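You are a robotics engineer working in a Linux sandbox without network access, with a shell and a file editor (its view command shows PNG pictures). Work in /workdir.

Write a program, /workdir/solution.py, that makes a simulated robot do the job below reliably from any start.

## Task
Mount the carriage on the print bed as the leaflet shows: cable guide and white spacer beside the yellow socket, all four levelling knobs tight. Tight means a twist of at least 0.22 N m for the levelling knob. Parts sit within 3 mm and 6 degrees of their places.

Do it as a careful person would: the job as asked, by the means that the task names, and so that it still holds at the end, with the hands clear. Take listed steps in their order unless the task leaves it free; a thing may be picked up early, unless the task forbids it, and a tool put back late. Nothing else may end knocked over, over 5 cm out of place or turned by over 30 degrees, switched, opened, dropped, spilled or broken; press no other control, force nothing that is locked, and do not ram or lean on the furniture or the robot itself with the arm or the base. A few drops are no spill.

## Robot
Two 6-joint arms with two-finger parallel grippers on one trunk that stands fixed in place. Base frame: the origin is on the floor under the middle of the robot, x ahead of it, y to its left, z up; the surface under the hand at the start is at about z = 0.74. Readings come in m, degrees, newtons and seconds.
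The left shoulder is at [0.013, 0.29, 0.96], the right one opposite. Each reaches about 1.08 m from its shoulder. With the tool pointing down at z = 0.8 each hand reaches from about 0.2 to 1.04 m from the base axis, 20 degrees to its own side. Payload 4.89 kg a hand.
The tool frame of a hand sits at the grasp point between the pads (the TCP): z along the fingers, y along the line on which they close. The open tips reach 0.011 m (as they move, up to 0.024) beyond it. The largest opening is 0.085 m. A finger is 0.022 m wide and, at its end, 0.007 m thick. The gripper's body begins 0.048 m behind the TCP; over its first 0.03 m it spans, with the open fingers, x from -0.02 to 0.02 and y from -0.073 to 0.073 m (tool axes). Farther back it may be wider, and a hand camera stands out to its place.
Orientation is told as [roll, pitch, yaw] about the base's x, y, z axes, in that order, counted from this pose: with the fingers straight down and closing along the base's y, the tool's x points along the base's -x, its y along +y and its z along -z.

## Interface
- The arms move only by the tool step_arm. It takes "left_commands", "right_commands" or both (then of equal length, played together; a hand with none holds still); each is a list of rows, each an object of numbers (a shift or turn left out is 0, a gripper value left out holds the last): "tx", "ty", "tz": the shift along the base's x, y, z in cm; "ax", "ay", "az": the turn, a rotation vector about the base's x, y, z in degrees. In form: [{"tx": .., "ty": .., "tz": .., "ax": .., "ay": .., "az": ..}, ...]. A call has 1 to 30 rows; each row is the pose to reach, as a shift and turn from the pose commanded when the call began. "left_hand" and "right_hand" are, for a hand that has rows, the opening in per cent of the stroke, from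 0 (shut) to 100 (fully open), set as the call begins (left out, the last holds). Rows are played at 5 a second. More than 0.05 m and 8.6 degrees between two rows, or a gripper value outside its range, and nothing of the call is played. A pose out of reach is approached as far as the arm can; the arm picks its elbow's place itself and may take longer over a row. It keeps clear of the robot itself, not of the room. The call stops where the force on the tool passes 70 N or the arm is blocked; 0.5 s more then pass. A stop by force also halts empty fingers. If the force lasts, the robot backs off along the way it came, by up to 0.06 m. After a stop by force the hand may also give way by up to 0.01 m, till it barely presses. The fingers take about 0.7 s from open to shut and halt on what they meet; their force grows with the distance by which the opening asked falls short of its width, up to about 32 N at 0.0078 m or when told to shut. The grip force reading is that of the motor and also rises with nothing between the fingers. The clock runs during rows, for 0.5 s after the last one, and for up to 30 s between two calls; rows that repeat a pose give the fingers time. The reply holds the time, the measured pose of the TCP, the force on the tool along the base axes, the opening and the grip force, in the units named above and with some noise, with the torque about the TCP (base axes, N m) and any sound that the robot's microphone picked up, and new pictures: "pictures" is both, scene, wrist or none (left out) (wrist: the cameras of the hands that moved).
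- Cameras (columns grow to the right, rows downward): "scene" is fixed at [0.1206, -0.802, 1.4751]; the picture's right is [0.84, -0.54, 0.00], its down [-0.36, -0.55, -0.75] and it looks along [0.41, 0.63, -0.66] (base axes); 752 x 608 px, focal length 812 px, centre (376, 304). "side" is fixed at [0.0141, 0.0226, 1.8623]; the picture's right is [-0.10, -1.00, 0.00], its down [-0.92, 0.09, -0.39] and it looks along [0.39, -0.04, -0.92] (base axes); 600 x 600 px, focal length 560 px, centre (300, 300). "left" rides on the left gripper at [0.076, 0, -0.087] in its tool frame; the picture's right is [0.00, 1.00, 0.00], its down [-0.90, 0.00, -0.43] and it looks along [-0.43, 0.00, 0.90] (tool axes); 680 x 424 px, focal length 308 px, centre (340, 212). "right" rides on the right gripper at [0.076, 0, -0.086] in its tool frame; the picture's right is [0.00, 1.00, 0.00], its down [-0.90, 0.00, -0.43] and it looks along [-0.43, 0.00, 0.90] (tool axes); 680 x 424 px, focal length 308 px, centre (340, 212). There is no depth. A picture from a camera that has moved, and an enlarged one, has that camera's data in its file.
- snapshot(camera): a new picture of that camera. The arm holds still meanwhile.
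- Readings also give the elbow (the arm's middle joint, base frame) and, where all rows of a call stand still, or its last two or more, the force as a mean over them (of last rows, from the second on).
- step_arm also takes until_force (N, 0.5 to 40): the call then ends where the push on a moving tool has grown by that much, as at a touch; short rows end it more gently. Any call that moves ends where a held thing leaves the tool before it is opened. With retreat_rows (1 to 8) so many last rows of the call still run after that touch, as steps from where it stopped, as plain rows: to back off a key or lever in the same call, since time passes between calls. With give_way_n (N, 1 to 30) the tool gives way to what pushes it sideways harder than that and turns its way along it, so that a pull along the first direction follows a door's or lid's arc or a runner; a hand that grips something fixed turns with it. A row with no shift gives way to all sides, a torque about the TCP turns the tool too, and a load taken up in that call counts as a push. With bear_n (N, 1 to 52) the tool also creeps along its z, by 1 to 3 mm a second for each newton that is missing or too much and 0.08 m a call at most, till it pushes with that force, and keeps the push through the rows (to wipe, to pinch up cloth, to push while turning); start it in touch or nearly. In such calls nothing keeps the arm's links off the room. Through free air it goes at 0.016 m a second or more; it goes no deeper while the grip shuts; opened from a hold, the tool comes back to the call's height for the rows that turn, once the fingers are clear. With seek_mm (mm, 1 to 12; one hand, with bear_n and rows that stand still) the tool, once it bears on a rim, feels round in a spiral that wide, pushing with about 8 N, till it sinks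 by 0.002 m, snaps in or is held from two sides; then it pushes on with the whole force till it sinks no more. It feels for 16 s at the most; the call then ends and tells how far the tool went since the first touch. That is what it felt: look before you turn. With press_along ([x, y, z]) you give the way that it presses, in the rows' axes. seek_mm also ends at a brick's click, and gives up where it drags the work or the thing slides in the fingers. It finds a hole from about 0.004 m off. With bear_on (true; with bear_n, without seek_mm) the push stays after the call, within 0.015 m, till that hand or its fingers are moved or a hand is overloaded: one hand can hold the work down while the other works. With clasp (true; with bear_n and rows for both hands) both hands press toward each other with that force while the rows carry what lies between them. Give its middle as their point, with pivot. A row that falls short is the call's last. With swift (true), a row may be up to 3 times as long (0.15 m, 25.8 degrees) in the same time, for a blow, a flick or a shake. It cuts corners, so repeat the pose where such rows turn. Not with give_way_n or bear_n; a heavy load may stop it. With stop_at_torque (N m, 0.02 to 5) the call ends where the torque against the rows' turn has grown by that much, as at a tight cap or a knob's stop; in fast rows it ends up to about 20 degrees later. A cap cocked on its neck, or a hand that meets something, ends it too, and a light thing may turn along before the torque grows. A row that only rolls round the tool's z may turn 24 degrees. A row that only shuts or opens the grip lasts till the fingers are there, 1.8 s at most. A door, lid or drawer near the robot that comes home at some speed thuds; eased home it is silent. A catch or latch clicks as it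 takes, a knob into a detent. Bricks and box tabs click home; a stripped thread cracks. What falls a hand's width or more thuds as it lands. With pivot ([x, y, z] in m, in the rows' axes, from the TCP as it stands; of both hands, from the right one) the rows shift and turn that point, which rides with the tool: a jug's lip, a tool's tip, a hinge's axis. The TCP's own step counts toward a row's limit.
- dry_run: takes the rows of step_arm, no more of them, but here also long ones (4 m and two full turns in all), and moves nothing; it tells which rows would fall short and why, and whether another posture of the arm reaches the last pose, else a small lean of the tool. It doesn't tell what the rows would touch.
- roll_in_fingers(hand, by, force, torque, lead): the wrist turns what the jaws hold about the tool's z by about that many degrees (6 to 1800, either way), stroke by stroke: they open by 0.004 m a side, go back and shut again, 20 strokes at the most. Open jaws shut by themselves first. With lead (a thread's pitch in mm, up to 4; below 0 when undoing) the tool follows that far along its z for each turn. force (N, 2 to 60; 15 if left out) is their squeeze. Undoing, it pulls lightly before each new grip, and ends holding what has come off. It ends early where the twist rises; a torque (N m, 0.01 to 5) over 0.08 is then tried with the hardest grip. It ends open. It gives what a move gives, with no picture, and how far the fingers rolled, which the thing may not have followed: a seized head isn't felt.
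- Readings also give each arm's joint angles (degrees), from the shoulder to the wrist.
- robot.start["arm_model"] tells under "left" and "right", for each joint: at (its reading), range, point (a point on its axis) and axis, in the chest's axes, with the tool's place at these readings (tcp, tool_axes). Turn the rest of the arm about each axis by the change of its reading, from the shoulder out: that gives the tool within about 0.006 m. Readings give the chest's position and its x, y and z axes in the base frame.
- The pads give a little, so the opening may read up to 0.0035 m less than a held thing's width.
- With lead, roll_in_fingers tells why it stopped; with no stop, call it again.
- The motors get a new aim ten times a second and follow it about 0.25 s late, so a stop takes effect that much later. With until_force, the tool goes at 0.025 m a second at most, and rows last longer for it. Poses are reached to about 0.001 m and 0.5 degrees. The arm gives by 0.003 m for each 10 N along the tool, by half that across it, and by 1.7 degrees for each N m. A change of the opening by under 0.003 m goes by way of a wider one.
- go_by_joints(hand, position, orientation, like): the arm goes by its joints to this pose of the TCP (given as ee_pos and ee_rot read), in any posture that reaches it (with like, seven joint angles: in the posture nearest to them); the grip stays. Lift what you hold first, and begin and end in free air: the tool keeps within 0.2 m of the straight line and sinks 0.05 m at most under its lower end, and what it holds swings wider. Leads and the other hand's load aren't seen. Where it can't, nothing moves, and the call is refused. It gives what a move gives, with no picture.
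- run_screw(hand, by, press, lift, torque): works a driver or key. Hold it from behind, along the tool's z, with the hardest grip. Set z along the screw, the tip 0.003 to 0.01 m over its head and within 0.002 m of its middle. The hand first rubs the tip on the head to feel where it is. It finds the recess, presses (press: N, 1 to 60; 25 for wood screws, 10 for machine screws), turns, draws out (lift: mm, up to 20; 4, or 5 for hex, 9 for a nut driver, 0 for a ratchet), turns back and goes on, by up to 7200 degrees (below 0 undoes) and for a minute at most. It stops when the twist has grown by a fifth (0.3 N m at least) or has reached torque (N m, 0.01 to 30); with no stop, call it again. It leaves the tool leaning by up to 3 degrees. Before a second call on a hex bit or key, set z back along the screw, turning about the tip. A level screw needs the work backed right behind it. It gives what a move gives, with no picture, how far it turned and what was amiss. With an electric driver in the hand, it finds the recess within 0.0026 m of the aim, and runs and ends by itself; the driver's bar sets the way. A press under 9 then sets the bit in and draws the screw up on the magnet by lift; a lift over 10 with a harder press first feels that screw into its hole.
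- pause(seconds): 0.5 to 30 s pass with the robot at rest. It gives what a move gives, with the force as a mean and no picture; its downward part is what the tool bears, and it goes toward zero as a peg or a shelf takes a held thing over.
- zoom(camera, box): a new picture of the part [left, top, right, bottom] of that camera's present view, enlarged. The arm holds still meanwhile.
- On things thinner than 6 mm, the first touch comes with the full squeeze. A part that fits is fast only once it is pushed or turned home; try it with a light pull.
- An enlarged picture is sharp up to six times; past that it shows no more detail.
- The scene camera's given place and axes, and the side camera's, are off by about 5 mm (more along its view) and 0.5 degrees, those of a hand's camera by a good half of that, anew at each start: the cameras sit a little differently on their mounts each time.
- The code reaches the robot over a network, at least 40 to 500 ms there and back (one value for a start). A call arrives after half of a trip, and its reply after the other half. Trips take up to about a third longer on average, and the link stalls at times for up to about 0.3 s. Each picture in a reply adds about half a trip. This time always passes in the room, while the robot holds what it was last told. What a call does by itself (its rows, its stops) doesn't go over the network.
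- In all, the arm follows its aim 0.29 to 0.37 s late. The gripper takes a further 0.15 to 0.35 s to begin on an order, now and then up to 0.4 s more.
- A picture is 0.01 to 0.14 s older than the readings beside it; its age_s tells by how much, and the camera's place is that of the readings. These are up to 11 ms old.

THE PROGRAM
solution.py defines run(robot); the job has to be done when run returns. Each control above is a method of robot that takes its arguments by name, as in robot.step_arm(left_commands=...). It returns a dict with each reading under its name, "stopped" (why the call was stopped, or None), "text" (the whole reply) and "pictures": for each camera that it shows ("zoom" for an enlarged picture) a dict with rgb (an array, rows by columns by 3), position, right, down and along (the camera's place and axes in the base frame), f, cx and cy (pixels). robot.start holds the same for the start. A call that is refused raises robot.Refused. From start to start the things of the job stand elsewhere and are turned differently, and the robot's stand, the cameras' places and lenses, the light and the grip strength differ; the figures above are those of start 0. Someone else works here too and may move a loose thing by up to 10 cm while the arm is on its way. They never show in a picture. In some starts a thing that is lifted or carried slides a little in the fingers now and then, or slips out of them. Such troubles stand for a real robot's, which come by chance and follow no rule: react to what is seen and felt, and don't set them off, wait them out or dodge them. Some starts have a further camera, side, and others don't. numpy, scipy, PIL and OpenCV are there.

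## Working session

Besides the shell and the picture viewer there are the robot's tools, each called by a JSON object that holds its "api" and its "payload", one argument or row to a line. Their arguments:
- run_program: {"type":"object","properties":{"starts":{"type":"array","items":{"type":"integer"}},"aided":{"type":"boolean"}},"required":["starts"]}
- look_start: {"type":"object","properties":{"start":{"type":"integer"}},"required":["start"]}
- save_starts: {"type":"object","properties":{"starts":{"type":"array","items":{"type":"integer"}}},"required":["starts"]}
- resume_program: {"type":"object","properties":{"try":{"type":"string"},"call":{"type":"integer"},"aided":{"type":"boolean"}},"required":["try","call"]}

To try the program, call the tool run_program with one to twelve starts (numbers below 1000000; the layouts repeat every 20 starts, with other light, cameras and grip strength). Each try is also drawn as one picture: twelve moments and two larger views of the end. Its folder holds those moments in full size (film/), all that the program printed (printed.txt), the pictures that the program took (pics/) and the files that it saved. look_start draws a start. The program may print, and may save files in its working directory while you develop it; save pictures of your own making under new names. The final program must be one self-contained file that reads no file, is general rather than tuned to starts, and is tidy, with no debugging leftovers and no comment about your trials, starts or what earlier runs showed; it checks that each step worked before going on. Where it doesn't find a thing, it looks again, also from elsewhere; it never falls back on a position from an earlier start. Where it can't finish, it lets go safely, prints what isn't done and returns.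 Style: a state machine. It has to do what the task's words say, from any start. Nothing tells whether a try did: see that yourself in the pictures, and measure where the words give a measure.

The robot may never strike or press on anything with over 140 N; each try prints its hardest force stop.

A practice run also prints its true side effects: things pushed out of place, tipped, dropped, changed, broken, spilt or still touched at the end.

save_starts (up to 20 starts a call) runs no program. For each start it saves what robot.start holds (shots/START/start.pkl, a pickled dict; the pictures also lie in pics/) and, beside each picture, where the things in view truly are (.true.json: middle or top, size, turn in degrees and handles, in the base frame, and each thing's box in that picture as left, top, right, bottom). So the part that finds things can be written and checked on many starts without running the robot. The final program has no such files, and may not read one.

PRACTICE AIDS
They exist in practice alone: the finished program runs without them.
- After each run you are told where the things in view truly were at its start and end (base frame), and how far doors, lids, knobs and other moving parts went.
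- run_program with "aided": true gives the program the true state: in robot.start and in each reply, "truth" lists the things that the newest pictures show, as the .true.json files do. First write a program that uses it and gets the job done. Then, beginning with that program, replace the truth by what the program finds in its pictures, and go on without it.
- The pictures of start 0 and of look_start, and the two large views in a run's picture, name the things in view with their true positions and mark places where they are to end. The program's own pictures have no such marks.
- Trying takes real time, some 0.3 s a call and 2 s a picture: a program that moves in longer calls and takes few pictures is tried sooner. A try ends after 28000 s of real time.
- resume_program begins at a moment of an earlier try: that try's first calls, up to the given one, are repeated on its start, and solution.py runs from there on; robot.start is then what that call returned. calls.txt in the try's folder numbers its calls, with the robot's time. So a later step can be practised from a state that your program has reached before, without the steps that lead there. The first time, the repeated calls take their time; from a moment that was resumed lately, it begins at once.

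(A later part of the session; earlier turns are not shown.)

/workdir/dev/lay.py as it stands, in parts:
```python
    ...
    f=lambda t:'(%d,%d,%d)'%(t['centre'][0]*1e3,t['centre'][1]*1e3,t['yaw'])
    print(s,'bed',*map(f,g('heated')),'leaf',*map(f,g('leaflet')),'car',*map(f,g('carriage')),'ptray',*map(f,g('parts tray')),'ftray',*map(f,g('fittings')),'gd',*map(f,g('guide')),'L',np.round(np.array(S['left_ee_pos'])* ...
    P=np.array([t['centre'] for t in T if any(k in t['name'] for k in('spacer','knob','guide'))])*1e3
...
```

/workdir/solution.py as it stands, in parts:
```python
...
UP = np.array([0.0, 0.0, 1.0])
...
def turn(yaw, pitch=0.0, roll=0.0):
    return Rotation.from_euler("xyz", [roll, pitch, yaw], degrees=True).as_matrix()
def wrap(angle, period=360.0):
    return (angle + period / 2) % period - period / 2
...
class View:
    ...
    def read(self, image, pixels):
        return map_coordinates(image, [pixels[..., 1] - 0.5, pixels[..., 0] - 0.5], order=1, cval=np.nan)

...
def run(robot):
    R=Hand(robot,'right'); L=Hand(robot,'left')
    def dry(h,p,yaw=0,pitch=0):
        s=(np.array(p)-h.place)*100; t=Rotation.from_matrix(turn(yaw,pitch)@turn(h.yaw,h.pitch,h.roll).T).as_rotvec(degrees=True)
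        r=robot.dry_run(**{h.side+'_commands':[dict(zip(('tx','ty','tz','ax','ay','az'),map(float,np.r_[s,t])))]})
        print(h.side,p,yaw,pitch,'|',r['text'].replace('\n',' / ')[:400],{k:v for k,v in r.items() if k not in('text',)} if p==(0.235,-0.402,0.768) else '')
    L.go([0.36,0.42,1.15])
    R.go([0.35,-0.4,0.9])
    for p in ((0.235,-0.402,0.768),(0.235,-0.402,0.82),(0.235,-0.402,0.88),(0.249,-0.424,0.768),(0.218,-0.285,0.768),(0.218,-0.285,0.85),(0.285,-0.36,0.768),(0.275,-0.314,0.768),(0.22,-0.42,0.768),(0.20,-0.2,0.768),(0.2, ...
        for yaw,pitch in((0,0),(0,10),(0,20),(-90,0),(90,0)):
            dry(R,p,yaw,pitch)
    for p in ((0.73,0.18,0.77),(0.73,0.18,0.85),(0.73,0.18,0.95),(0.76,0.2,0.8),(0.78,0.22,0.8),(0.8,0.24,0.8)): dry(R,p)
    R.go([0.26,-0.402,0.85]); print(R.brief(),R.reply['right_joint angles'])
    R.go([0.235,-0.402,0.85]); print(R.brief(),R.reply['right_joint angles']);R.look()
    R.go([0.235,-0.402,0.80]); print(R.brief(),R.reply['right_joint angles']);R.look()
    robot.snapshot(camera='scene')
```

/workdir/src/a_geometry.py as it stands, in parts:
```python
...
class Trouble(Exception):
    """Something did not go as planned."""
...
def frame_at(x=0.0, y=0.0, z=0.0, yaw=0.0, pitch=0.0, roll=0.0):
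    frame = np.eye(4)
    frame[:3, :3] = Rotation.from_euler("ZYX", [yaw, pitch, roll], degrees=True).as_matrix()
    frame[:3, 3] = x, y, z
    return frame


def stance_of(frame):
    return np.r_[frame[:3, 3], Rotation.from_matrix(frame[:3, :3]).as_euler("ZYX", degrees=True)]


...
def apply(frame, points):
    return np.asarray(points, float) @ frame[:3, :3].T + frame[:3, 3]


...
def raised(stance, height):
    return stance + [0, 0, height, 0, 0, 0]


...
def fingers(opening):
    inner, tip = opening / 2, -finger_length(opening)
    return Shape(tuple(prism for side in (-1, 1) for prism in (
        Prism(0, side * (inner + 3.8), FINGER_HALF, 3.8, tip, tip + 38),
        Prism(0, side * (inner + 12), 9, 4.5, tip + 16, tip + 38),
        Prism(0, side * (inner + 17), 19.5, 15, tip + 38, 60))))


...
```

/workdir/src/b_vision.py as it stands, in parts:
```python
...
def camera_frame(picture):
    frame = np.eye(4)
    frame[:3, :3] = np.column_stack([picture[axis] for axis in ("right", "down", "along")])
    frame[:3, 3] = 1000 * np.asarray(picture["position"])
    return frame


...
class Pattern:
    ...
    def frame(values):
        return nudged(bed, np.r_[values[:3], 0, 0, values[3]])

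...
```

```bash
cd /workdir; sed -n '/^def run/,$p' runs/010_start0/solution.py; head -60 runs/010_start0/printed.txt | cut -c1-200; cat runs/007_start0/printed.txt | sed -n 28,75p | cut -c1-220
```

```text
def run(robot):
    R=Hand(robot,'right')
    print(R.brief())
    z=np.zeros(3)
    def tr():
        print('    truth',[t['centre']+[t['yaw'],t['tilt']] for t in robot.snapshot(camera='right').get('truth',[]) if ('knob' in t['name'] and t['centre'][2]>0.765) or 'heated' in t['name']])
    def roll(a,opening,wait=5,dz=0,per=24,**o):
        n=int(np.ceil(abs(a)/per))
        y=R.yaw
        R.rows([(z,z)]*wait+[(UP*dz*k/n,UP*a*k/n) for k in range(1,n+1)],opening,**o)
    roll(120,0.05)
    for k in range(11):
        roll(-239,0.035,dz=-0.00053,stop_at_torque=0.1); print(k,'fwd',R.brief())
        if R.reply['stopped']: break
        roll(239,0.05); print(k,'back',R.brief())
        if k%3==0: tr()
    tr()
    y=R.reply['right_ee_rot'][2]
    roll(100-y,0.05); print('back',R.brief())
    R.grip(0); print('shut',R.brief())
    for k in range(26):
        R.rows([(z,UP*-3),(z,UP*-6),(z,UP*-6),(z,UP*-6)]); print(k,R.brief())
        if k%4==3: tr()
   >> ['2.52 times; it has an f, cx and cy of its own']
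(242.4, [0.3379, -0.0046, 0.798], [-0.1, 0.1, 0.2], [1.0, -0.6, 1.1], [0.22, -0.1, 0.0], 0.0391, 30.8)
0 fwd (249.9, [0.3379, -0.0046, 0.7975], [-0.3, 0.3, -118.6], [0.0, 0.0, -0.1], [-0.01, -0.01, 0.03], 0.0391, 15.0)
0 back (254.0, [0.3378, -0.0049, 0.7976], [-0.3, 0.0, 120.6], [-0.6, 0.0, -0.3], [0.0, -0.01, 0.01], 0.0499, 0.0)
    truth [[0.417, 0.076, 0.761, -90.0, 0], [0.338, -0.005, 0.781, 22.0, 0]]
1 fwd (258.3, [0.3377, -0.0042, 0.7973], [-0.3, 0.2, -118.4], [0.6, -0.3, -0.9], [-0.01, -0.02, 0.04], 0.0396, 15.5)
1 back (262.4, [0.3379, -0.0042, 0.7975], [-0.4, 0.1, 120.5], [0.7, 0.1, 0.8], [-0.02, 0.03, 0.01], 0.0495, 0.1)
2 fwd (266.5, [0.3376, -0.0054, 0.7969], [-0.3, 0.1, -118.8], [2.7, -2.2, -0.4], [0.03, -0.01, 0.04], 0.0398, 15.4)
2 back (270.6, [0.3375, -0.0047, 0.7962], [-0.3, 0.2, 120.4], [0.1, 0.1, -0.9], [-0.01, -0.04, 0.01], 0.0501, 0.1)
3 fwd (274.8, [0.3378, -0.0052, 0.7958], [-0.4, 0.0, -118.8], [-1.7, -3.5, 1.3], [0.0, 0.0, 0.04], 0.0397, 14.8)
3 back (278.9, [0.3377, -0.0045, 0.7959], [-0.5, 0.1, 120.5], [-0.2, 0.5, -0.6], [0.0, 0.01, -0.02], 0.0499, 0.1)
    truth [[0.417, 0.076, 0.761, -89.0, 0], [0.338, -0.005, 0.779, 25.0, 0]]
4 fwd (283.4, [0.3377, -0.0055, 0.7953], [-0.4, -0.1, -118.9], [0.2, -3.9, 1.1], [0.04, -0.01, 0.04], 0.0396, 15.5)
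4 back (287.6, [0.3377, -0.0047, 0.7954], [-0.3, 0.0, 120.4], [0.5, -0.4, -0.6], [-0.01, -0.04, -0.01], 0.05, 0.0)
5 fwd (291.8, [0.3378, -0.005, 0.795], [-0.4, 0.0, -118.8], [1.4, -3.7, 0.4], [0.01, 0.02, 0.02], 0.0395, 15.4)
5 back (296.3, [0.3376, -0.0044, 0.795], [-0.3, 0.0, 120.5], [-0.2, -0.3, -1.0], [0.01, 0.01, -0.01], 0.0503, 0.0)
6 fwd (300.5, [0.3377, -0.0053, 0.7944], [-0.3, 0.0, -118.6], [0.0, -2.5, 0.5], [-0.03, 0.01, 0.01], 0.0397, 15.4)
6 back (304.6, [0.3376, -0.0045, 0.7944], [-0.4, 0.1, 120.4], [1.1, 0.0, 0.6], [0.0, -0.01, 0.01], 0.05, 0.0)
    truth [[0.417, 0.076, 0.761, -89.0, 0], [0.338, -0.005, 0.778, 26.0, 0]]
7 fwd (308.9, [0.3376, -0.0053, 0.7942], [-0.3, -0.2, -118.7], [2.4, -3.7, 0.7], [-0.07, -0.04, 0.03], 0.0402, 15.5)
7 back (313.4, [0.3377, -0.0047, 0.7937], [-0.3, 0.2, 120.6], [0.0, -0.1, 0.7], [-0.01, 0.03, -0.02], 0.0499, 0.0)
8 fwd (317.7, [0.3376, -0.0051, 0.7932], [-0.3, 0.1, -118.6], [-1.8, -3.0, 0.2], [0.04, 0.02, 0.04], 0.0401, 15.2)
8 back (321.8, [0.3377, -0.0051, 0.7932], [-0.4, 0.1, 120.6], [0.0, -0.5, -0.8], [0.01, 0.01, -0.03], 0.0499, 0.1)
   >> ['stopped in row 8 (right hand): the torque grew by the amount asked; the commanded pose is now the measured one']
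9 fwd (324.6, [0.3377, -0.0051, 0.7932], [-0.4, 0.1, 88.4], [-0.9, 0.0, 0.1], [0.0, -0.02, -0.06], 0.0401, 16.1)
    truth [[0.417, 0.076, 0.761, -89.0, 0], [0.338, -0.005, 0.776, -124.0, 0]]
back (327.2, [0.3377, -0.0052, 0.793], [-0.4, 0.1, 101.1], [0.6, -0.1, 0.3], [0.0, 0.02, 0.01], 0.0501, 0.0)
shut (329.3, [0.3375, -0.0053, 0.7931], [-0.3, 0.1, 101.1], [-0.3, -0.3, 0.0], [0.08, 0.02, 0.0], 0.0386, 31.7)
0 (330.9, [0.3374, -0.0053, 0.7931], [-0.3, 0.2, 95.4], [0.9, -0.6, 1.1], [-0.04, 0.14, 0.0], 0.0386, 31.5)
1 (332.4, [0.3374, -0.0053, 0.7931], [-0.3, 0.2, 89.2], [-2.1, 0.3, -0.1], [0.06, 0.1, 0.05], 0.0386, 31.6)
2 (333.9, [0.3373, -0.0052, 0.7931], [-0.2, 0.2, 83.2], [-2.2, 1.1, 2.2], [-0.12, -0.33, 0.19], 0.0386, 31.3)
3 (335.4, [0.3371, -0.0052, 0.7933], [-0.1, 0.2, 77.6], [-4.0, 1.2, 1.1], [-0.09, -0.36, 0.25], 0.0386, 31.4)
    truth [[0.417, 0.076, 0.761, -90.0, 0], [0.337, -0.005, 0.776, -147.0, 0]]
4 (337.1, [0.3371, -0.0052, 0.7932], [0.0, 0.2, 71.3], [-2.4, 3.8, 0.7], [0.11, 0.44, 0.17], 0.0389, 30.8)
5 (338.6, [0.3371, -0.0053, 0.7931], [0.0, 0.1, 65.6], [-2.2, 1.1, 0.2], [0.22, 0.69, 0.1], 0.0389, 30.6)
6 (340.1, [0.337, -0.0052, 0.7931], [-0.1, 0.2, 59.4], [-2.4, 1.0, 0.9], [-0.19, 0.06, 0.37], 0.0389, 31.2)
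7 (341.7, [0.3373, -0.0054, 0.7929], [-0.1, 0.2, 53.5], [-4.5, -1.7, -0.2], [-0.36, -0.19, 0.3], 0.0389, 30.9)
    truth [[0.417, 0.075, 0.761, -90.0, 0], [0.337, -0.005, 0.776, -171.0, 0]]
8 (343.4, [0.3377, -0.0056, 0.7928], [0.1, 0.2, 47.7], [-1.3, 2.0, -0.5], [-0.17, -0.25, 0.57], 0.0389, 31.1)
9 (344.9, [0.3374, -0.0052, 0.7926], [-0.3, 0.2, 41.7], [-0.9, 0.3, 0.5], [0.62, 0.27, 0.35], 0.0389, 31.1)
10 (346.4, [0.3376, -0.0053, 0.7925], [-0.2, 0.3, 36.0], [0.2, 0.8, -0.2], [-0.23, 0.11, 0.4], 0.0389, 31.5)
11 (347.9, [0.3375, -0.0052, 0.7923], [-0.1, 0.2, 30.0], [0.6, 1.1, -0.1], [-0.5, -0.11, 0.56], 0.0389, 31.2)
    truth [[0.418, 0.075, 0.761, -90.0, 0], [0.338, -0.005, 0.776, 167.0, 0]]
12 (349.6, [0.3376, -0.0053, 0.7923], [-0.1, 0.2, 24.0], [-5.2, -1.7, 4.4], [-0.57, 0.03, 0.58], 0.0389, 30.8)
13 (351.1, [0.3372, -0.0046, 0.7921], [-0.2, 0.2, 18.2], [-3.6, -1.1, 0.1], [0.7, 0.12, 0.5], 0.0394, 31.5)
14 (352.6, [0.3377, -0.005, 0.792], [-0.3, -0.1, 12.2], [-3.3, -0.4, -0.2], [0.15, 0.18, 0.4], 0.0394, 31.9)
15 (354.1, [0.3377, -0.0047, 0.7919], [-0.1, 0.0, 6.1], [-0.8, 3.1, -0.7], [-0.11, 0.01, 0.52], 0.0396, 31.5)
    truth [[0.418, 0.075, 0.762, -91.0, 0], [0.337, -0.005, 0.776, 152.0, 0]]
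16 (355.8, [0.3378, -0.0049, 0.7919], [-0.2, 0.1, -0.1], [1.4, 2.2, -0.6], [0.03, 0.08, 0.36], 0.0399, 32.0)
17 (357.3, [0.3375, -0.0045, 0.792], [-0.1, 0.2, -6.5], [0.9, 1.6, -0.9], [0.07, -0.05, 0.37], 0.0394, 31.2)
18 (358.9, [0.3376, -0.0048, 0.792], [-0.4, 0.2, -12.3], [-1.5, -3.6, 2.7], [0.21, 0.1, 0.18], 0.039, 31.0)
19 (360.4, [0.3375, -0.0051, 0.792], [-0.2, 0.3, -17.6], [-1.5, 1.8, 0.5], [0.29, -0.29, 0.64], 0.039, 31.6)
    truth [[0.416, 0.074, 0.761, -91.0, 0], [0.334, -0.004, 0.776, 150.0, 0]]
20 (362.0, [0.337, -0.0049, 0.7919], [-0.1, 0.4, -23.8], [-2.3, -0.1, -0.2], [-0.02, 0.17, 0.61], 0.039, 31.5)
21 (363.5, [0.3371, -0.005, 0.7919], [-0.2, 0.0, -29.7], [-2.4, 0.6, -0.5], [0.28, -0.14, 0.47], 0.0395, 31.4)
22 (365.2, [0.3373, -0.0053, 0.7918], [-0.2, 0.0, -36.2], [-4.5, -1.6, -0.3], [0.22, -0.23, 0.34], 0.0399, 31.2)
23 (366.7, [0.3366, -0.005, 0.7918], [-0.2, 0.0, -42.3], [-2.2, -1.7, -0.3], [0.0, -0.01, 0.41], 0.0395, 31.5)
    truth [[0.415, 0.076, 0.762, -94.0, 0], [0.33, 0.001, 0.776, 142.0, 0]]
24 (368.4, [0.3369, -0.0053, 0.7919], [-0.4, -0.1, -48.5], [-6.7, -6.5, 7.1], [-0.12, 0.22, 0.39], 0.0394, 31.1)
25 (369.9, [0.3372, -0.0046, 0.7919], [-0.4, 0.0, -54.2], [-3.3, -1.6, -1.0], [-0.07, 0.04, 0.28], 0.0379, 30.4)
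up (63.2, [0.4986, -0.3445, 0.8343], [-0.2, 0.0, -7.1], [-0.1, 0.7, -0.9], [-0.04, -0.01, -0.02], 0.0242, 31.5)
over [0.5199 0.1573 0.8263] (68.0, [0.52, 0.157, 0.8269], [0.2, 0.0, 0.7], [-1.0, 0.4, -0.3], [0.01, -0.01, -0.02], 0.0242, 31.7)
bed [-0.0844  0.2422  0.     -0.0291] 90 0.08459022566271
cam tcp [0.52   0.1572 0.8263]
again (69.7, [0.5198, 0.1569, 0.826], [-0.4, 0.0, 0.3], [-0.8, 0.8, -0.4], [0.02, -0.02, 0.01], 0.0242, 31.5)
near [-0.8202 -0.3724  2.437 ]
in (74.5, [0.5197, 0.1576, 0.7779], [0.0, 0.0, 0.7], [3.0, -0.1, 3.5], [-0.03, -0.02, 0.04], 0.0242, 31.5) foot -0.0011630097275098228
open (76.7, [0.5197, 0.1575, 0.7779], [0.1, 0.1, 0.7], [0.2, 0.7, 0.0], [0.01, 0.01, 0.02], 0.0288, 0.1)
   >> ["stopped in row 7 (right hand): the force on the tool changed by as much as was asked; the commanded pose now lies on the row's line, as far along as the tool got"]
down (86.2, [0.4355, -0.3687, 0.7754], [0.1, 0.3, -0.2], [0.1, -0.2, -0.3], [-0.05, 0.01, 0.03], 0.0282, 0.1)
shut (87.7, [0.4355, -0.3687, 0.7753], [0.1, 0.3, -0.2], [-0.5, -0.8, -0.3], [0.0, -0.01, -0.03], 0.0148, 31.7)
up (89.0, [0.4359, -0.369, 0.835], [0.1, 0.3, -0.2], [0.3, -0.8, -0.1], [-0.01, 0.0, -0.02], 0.0148, 31.6)
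over [0.4955 0.1574 0.8267] (94.1, [0.4958, 0.1571, 0.8273], [0.0, 0.1, 0.8], [0.1, 0.0, 0.0], [-0.01, 0.0, 0.01], 0.0148, 32.1)
bed [ 0.242   0.391   0.     -0.0027] 102 0.1020981453100438
cam tcp [0.4958 0.1575 0.8267]
again (95.8, [0.4961, 0.1579, 0.8261], [0.0, 0.1, 0.8], [-0.7, 0.3, -0.3], [-0.05, -0.07, 0.01], 0.0148, 31.3)
near [-1.3738 -0.1541  2.3409]
in (100.6, [0.4949, 0.1573, 0.781], [0.0, 0.1, 0.3], [0.4, 0.7, 1.1], [0.0, 0.01, 0.02], 0.0148, 32.0) foot -0.0014590929531044239
open (102.3, [0.4948, 0.1573, 0.781], [-0.3, -0.3, 0.3], [0.3, -0.1, 0.2], [0.04, -0.03, 0.01], 0.024, 0.1)
   >> ["stopped in row 7 (right hand): the force on the tool changed by as much as was asked; the commanded pose now lies on the row's line, as far along as the tool got"]
down (110.8, [0.536, -0.1663, 0.7755], [0.1, 0.1, -0.2], [0.3, 0.6, 0.3], [0.01, -0.02, -0.04], 0.028, 0.0)
shut (112.3, [0.5361, -0.1659, 0.7763], [0.2, 0.0, -0.2], [0.9, 1.0, 1.7], [0.06, -0.02, 0.01], 0.0157, 31.4)
up (113.6, [0.5346, -0.1657, 0.8345], [0.1, 0.0, -0.3], [0.3, -0.2, -0.1], [0.04, 0.02, -0.01], 0.0157, 31.9)
over [ 0.4988 -0.0018  0.8277] (116.8, [0.499, -0.0019, 0.8274], [0.2, -0.1, 0.7], [-0.3, 0.1, -0.2], [0.01, -0.01, -0.01], 0.0157, 31.8)
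bed [-0.4601  0.1416  0.      0.04  ] 90 0.13139818939421832
cam tcp [ 0.499  -0.0016  0.8268]
again (118.5, [0.4991, -0.0025, 0.8274], [-0.1, 0.1, 0.3], [0.4, -0.5, -0.5], [-0.02, -0.01, 0.0], 0.0157, 32.1)
near [0.0025 0.6116 2.8393]
   >> ["stopped in row 4 (right hand): the force on the tool changed by as much as was asked; the commanded pose now lies on the row's line, as far along as the tool got"]
in (121.0, [0.4998, -0.0017, 0.8147], [-0.2, 0.1, 0.3], [-0.2, -0.8, 0.1], [0.01, 0.02, -0.02], 0.0157, 32.0) foot 0.03423926541098843
open (122.3, [0.4998, -0.0016, 0.8147], [-0.2, 0.1, 0.8], [-1.5, -0.2, 0.8], [0.0, 0.03, 0.0], 0.0238, 0.1)
down (130.7, [0.4832, -0.2781, 0.772], [-0.2, 0.5, -0.2], [-0.5, 0.6, 0.8], [0.01, -0.02, 0.01], 0.0276, 0.0)
shut (132.0, [0.4832, -0.2781, 0.772], [-0.2, 0.5, -0.2], [0.2, -0.5, 0.5], [0.01, -0.02, 0.0], 0.0161, 31.3)
up (133.3, [0.4835, -0.2772, 0.8328], [-0.2, 0.1, -0.2], [-0.3, 0.1, 0.4], [-0.02, -0.03, -0.01], 0.0161, 32.3)
over [ 0.3379 -0.0048  0.8234] (137.2, [0.3382, -0.0057, 0.8238], [0.2, 0.0, 0.8], [-0.1, -0.9, -0.3], [0.0, 0.0, 0.02], 0.0161, 31.6)
bed [ 0.0346 -0.5646  0.      0.0386] 116 0.10753026822469064
cam tcp [ 0.3385 -0.0057  0.8229]
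again (138.9, [0.338, -0.0049, 0.8227], [-0.4, -0.1, 0.4], [1.0, -1.0, -0.5], [0.02, -0.02, 0.01], 0.0161, 32.0)
near [0.3241 0.4526 2.3375]
   >> ["stopped in row 4 (right hand): the force on the tool changed by as much as was asked; the commanded pose now lies on the row's line, as far along as the tool got"]
in (141.4, [0.3385, -0.0045, 0.8103], [0.3, 0.0, 0.4], [0.8, 0.2, -0.5], [0.02, -0.02, 0.0], 0.0161, 31.9) foot 0.03413749651526421
open (142.7, [0.3377, -0.0041, 0.8104], [0.3, 0.0, 0.4], [0.1, 0.7, 1.1], [-0.01, -0.01, 0.01], 0.0241, 0.0)
   >> ["stopped in row 7 (right hand): the force on the tool changed by as much as was asked; the commanded pose now lies on the row's line, as far along as the tool got"]
down (151.6, [0.3635, -0.3675, 0.7757], [0.1, 0.0, 0.1], [0.0, 0.1, 0.6], [0.0, -0.04, 0.02], 0.0277, 0.0)
shut (152.9, [0.3637, -0.3675, 0.7762], [0.2, 0.0, 0.1], [-0.7, 0.3, 2.0], [-0.03, 0.02, 0.01], 0.0157, 31.4)
up (154.2, [0.3635, -0.3675, 0.8348], [0.2, 0.0, 0.1], [-0.2, -0.9, -0.2], [-0.01, -0.03, 0.0], 0.0157, 31.4)
over [0.3359 0.155  0.8276] (159.3, [0.3364, 0.1552, 0.8285], [0.1, 0.1, 0.4], [-0.8, -0.8, 0.5], [0.01, 0.05, -0.02], 0.0157, 32.2)
bed [-0.1035  0.183   0.      0.0389] 134 0.11097522181458905
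```

```bash
cd /workdir; cat > src/c_hand.py <<'E'


# ---------------------------------------------------------------- the arms

WRIST_BACK, WRIST_LINK, ARM_OFFSET, ARM_LENGTH = 242.5, 100.0, 133.0, 808.0
WRIST_PLAY = 160.0
FULL_OPENING = 85.5
STILL = np.zeros(6)


class Slipped(Trouble):
    """The part has left the fingers."""


def between(start, end, shift=40.0, turn=8.0):
    """Stances from after the start up to the end, in steps no longer than those given."""
    change = end - start
    count = int(np.ceil(max(norm(change[:3]) / shift, norm(change[3:]) / turn, 1e-6)))
    return list(start + change * np.arange(1, count + 1)[:, None] / count)


def along(route, **steps):
    return [stance for start, end in zip(route, route[1:]) for stance in between(start, end, **steps)]


class Hand:
    """One arm with its gripper, its camera and its load, which is kept in the hand's frame."""

    def __init__(self, robot, side):
        self.robot, self.side = robot, side
        self.outward = 1 if side == "left" else -1
        start = robot.start
        self.shoulder = 1000 * (np.array(start["arm_model"][side]["point"][0]) @ np.array(start["chest axes"])
                                + start["chest position"])
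        self.note(start)
        self.stated_mount = inv(self.frame) @ camera_frame(start["pictures"][side])
        self.mount_error, self.calibrated = np.zeros(6), False
        self.load = None

    def note(self, reply):
        self.reply = reply
        roll, pitch, yaw = self.reading("ee_rot")
        joints = self.reading("joint angles")
        wound = joints[0] - joints[-1]
        self.stance = np.r_[1000 * self.reading("ee_pos"), wound + wrap(yaw - wound), pitch, roll]
        self.frame = frame_at(*self.stance)
        self.width = 1000 * float(self.reading("width"))
        trace(self)  #D

    def reading(self, name):
        return np.asarray(self.reply[f"{self.side}_{name}"], float)

    def pan(self, stance):
        """The heading of the arm's plane, and how far out in it and how high the wrist is."""
        x, y, z = apply(frame_at(*stance), WRIST_BACK * UP) - self.shoulder
        out = np.sqrt(max(x * x + y * y - ARM_OFFSET ** 2, 0))
        return np.degrees(np.arctan2(y, x) + self.outward * np.arctan2(ARM_OFFSET, out)), out, z

    def may_reach(self, stance):
        pan, out, up = self.pan(stance)
        return (out > np.interp(up, [50, 140], [250, 185]) and np.hypot(out - WRIST_LINK, up) < ARM_LENGTH
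                and abs(stance[3] - pan) < WRIST_PLAY)

    def stance_for(self, frame):
        """The stance for a frame, with the wrist wound as little as possible."""
        stance = stance_of(frame)
        pan = self.pan(stance)[0]
        stance[3] = pan + wrap(stance[3] - pan)
        return stance

    def steps_to(self, stances):
        """Shift and rotation vector from the present stance to each of those given."""
        turns = [Rotation.from_matrix((frame_at(*stance) @ inv(self.frame))[:3, :3]) for stance in stances]
        return [np.r_[stance[:3] - self.stance[:3], turn.as_rotvec(degrees=True)] for stance, turn in zip(stances, turns)]

    def commands(self, steps):
        rows = [dict(zip(("tx", "ty", "tz", "ax", "ay", "az"), map(float, (*step[:3] / 10, *step[3:])))) for step in steps]
        return {f"{self.side}_commands": rows}

    def reaches(self, route):
        """Ask the robot whether the arm can pass through these stances."""
        text = self.robot.dry_run(**self.commands(self.steps_to(along([self.stance, *route], shift=400, turn=90))))["text"]
        log('dry', route[-1], text[-300:]) if "fall short" in text else None  #D
        return "fall short" not in text

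    def play(self, steps, opening=None, **options):
        """Play rows; tells whether the call was stopped."""
        if opening is not None:
            options[f"{self.side}_hand"] = 100 * min(opening / FULL_OPENING, 1.0)
        self.note(self.robot.step_arm(**self.commands(steps), **options))
        if self.load and self.width < 6:
            raise Slipped("the part slipped out of the fingers")
        return bool(self.reply["stopped"])

    def go(self, *route, opening=None):
        """Move through free air."""
        stances = along([self.stance, *route]) + [route[-1]]
        for first in range(0, len(stances), 20):
            if self.play(self.steps_to(stances[first:first + 20]), opening):
                raise Trouble(f"the {self.side} hand was stopped on its way")
        if norm((self.stance - route[-1])[:3]) > 8:
            raise Trouble(f"the {self.side} hand fell short of its aim")

    def feel(self, stance, force=5.0, step=3.0):
        """Move slowly toward a stance; tells whether something was touched."""
        return self.play(self.steps_to(between(self.stance, stance, step)[:29] + [stance]), until_force=force)

    def grip(self, opening):
        self.play([STILL], opening)

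    def release(self, opening):
        self.load = None
        self.grip(opening)

    def look(self, points=None):
        """A picture; with points, one enlarged to hold just those."""
        if points is None:
            picture = self.robot.snapshot(camera=self.side)["pictures"][self.side]
        else:
            lens = self.robot.start["pictures"][self.side]
            seen = apply(inv(self.frame @ self.stated_mount), points)
            pixels = seen[:, :2] / np.maximum(seen[:, 2:], 10) * lens["f"] + (lens["cx"], lens["cy"])
            size = np.array(np.shape(lens["rgb"])[1::-1])
            low = np.clip(pixels.min(axis=0) - 15, 0, size - 40)
            high = np.clip(pixels.max(axis=0) + 15, low + 40, size)
            picture = self.robot.zoom(camera=self.side, box=[int(edge) for edge in (*low, *high)])["pictures"]["zoom"]
        return View(picture, self.stated_mount, self.mount_error, self.width)
E
cat > dev/build.py <<'E'
"""build.py dev|final [extra file replacing d_job]"""
import sys,glob,re
mode=sys.argv[1]; fs=sorted(glob.glob('/workdir/src/[a-z]_*.py'))
extra=[a for a in sys.argv[2:]]
src=''.join(open(f).read() for f in fs)
if mode=='final':
    src=''.join(l for l in src.splitlines(True) if not l.rstrip().endswith('#D'))
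else:
    src+='\n\n'+open('/workdir/dev/devlog.py').read()+''.join('\n\n'+open(e).read() for e in extra)
open('/workdir/solution.py','w').write(src); compile(src,'solution.py','exec'); print(len(src.splitlines()),'lines')
E
cat > dev/devlog.py <<'E'
np.set_printoptions(precision=2, suppress=True, linewidth=220)
_T = [0.0, 0]
def log(*a):
    print('[%.0f]' % _T[0], *[round(x, 2) if isinstance(x, float) else x for x in a])
def trace(hand):
    r = hand.reply
    _T[0] = r['time']
    odd = [l for l in r['text'].split('\n') if not l.startswith(('left_', 'right_', 'chest', 'time', 'left joints', 'right joints')) and l.strip()]
    if odd and r['time'] > 0: log('   >>', ' | '.join(odd)[:230].replace("; the commanded pose now lies on the row's line, as far along as the tool got", '').replace('; the commanded pose is now the measured one', ''))
E
cat > dev/exp012.py <<'E'
def run(robot):
    L,R=Hand(robot,'left'),Hand(robot,'right')
    T=lambda n:[t for t in robot.start['truth'] if n in t['name']]
    bx,by=np.array(T('heated')[0]['centre'][:2])*1000
    for h in (L,R):
        s=h.stance.copy(); s[2]=1150; h.go(s)
    L.go(np.r_[L.shoulder[:2]+[330,100],1150,0,0,0])
    def view(h,name,*s,opening=None):
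        s=np.array(s,float)
        ok=h.reaches([s]); log(name,s,h.may_reach(s),ok)
        if ok:
            h.go(s,opening=opening); h.look(); print('PIC',name,h.side,h.width,h.reading('joint angles'),h.stance)
    view(R,'A',500,-100,1130,0,20,0)
    view(R,'B',500,-100,1130,0,-12,0)
    view(R,'C',bx+30,by-330,1060,0,25,0)
    view(R,'D',bx+30,by-330,1060,0,0,0)
    view(R,'E',bx+30,by-330,930,0,20,0)
    todo=T('guide')+T('short')+[t for t in T('tall') if t['tilt']>45]+T('tall')[:1]+T('knob')[:1]
    for t in todo:
        x,y=np.array(t['centre'][:2])*1000
        if x>bx+110 and y>by-330: continue
        view(R,t['name'].replace(' ','_'),x,y,850,0,0 if x>330 else 20,0,opening=48 if 'knob' in t['name'] else 28)
    R.go(raised(R.stance,200),np.r_[R.shoulder[:2]+[330,-100],1150,0,0,0])
    view(L,'LA',bx+30,by+300,1060,0,20,0)
    for t in T('carriage'):
        x,y=np.array(t['centre'][:2])*1000
        view(L,'carriage',x,y,900,wrap(t['yaw']+90),0,0,opening=28)
E
python dev/build.py dev dev/exp012.py
```

```text
694 lines
```

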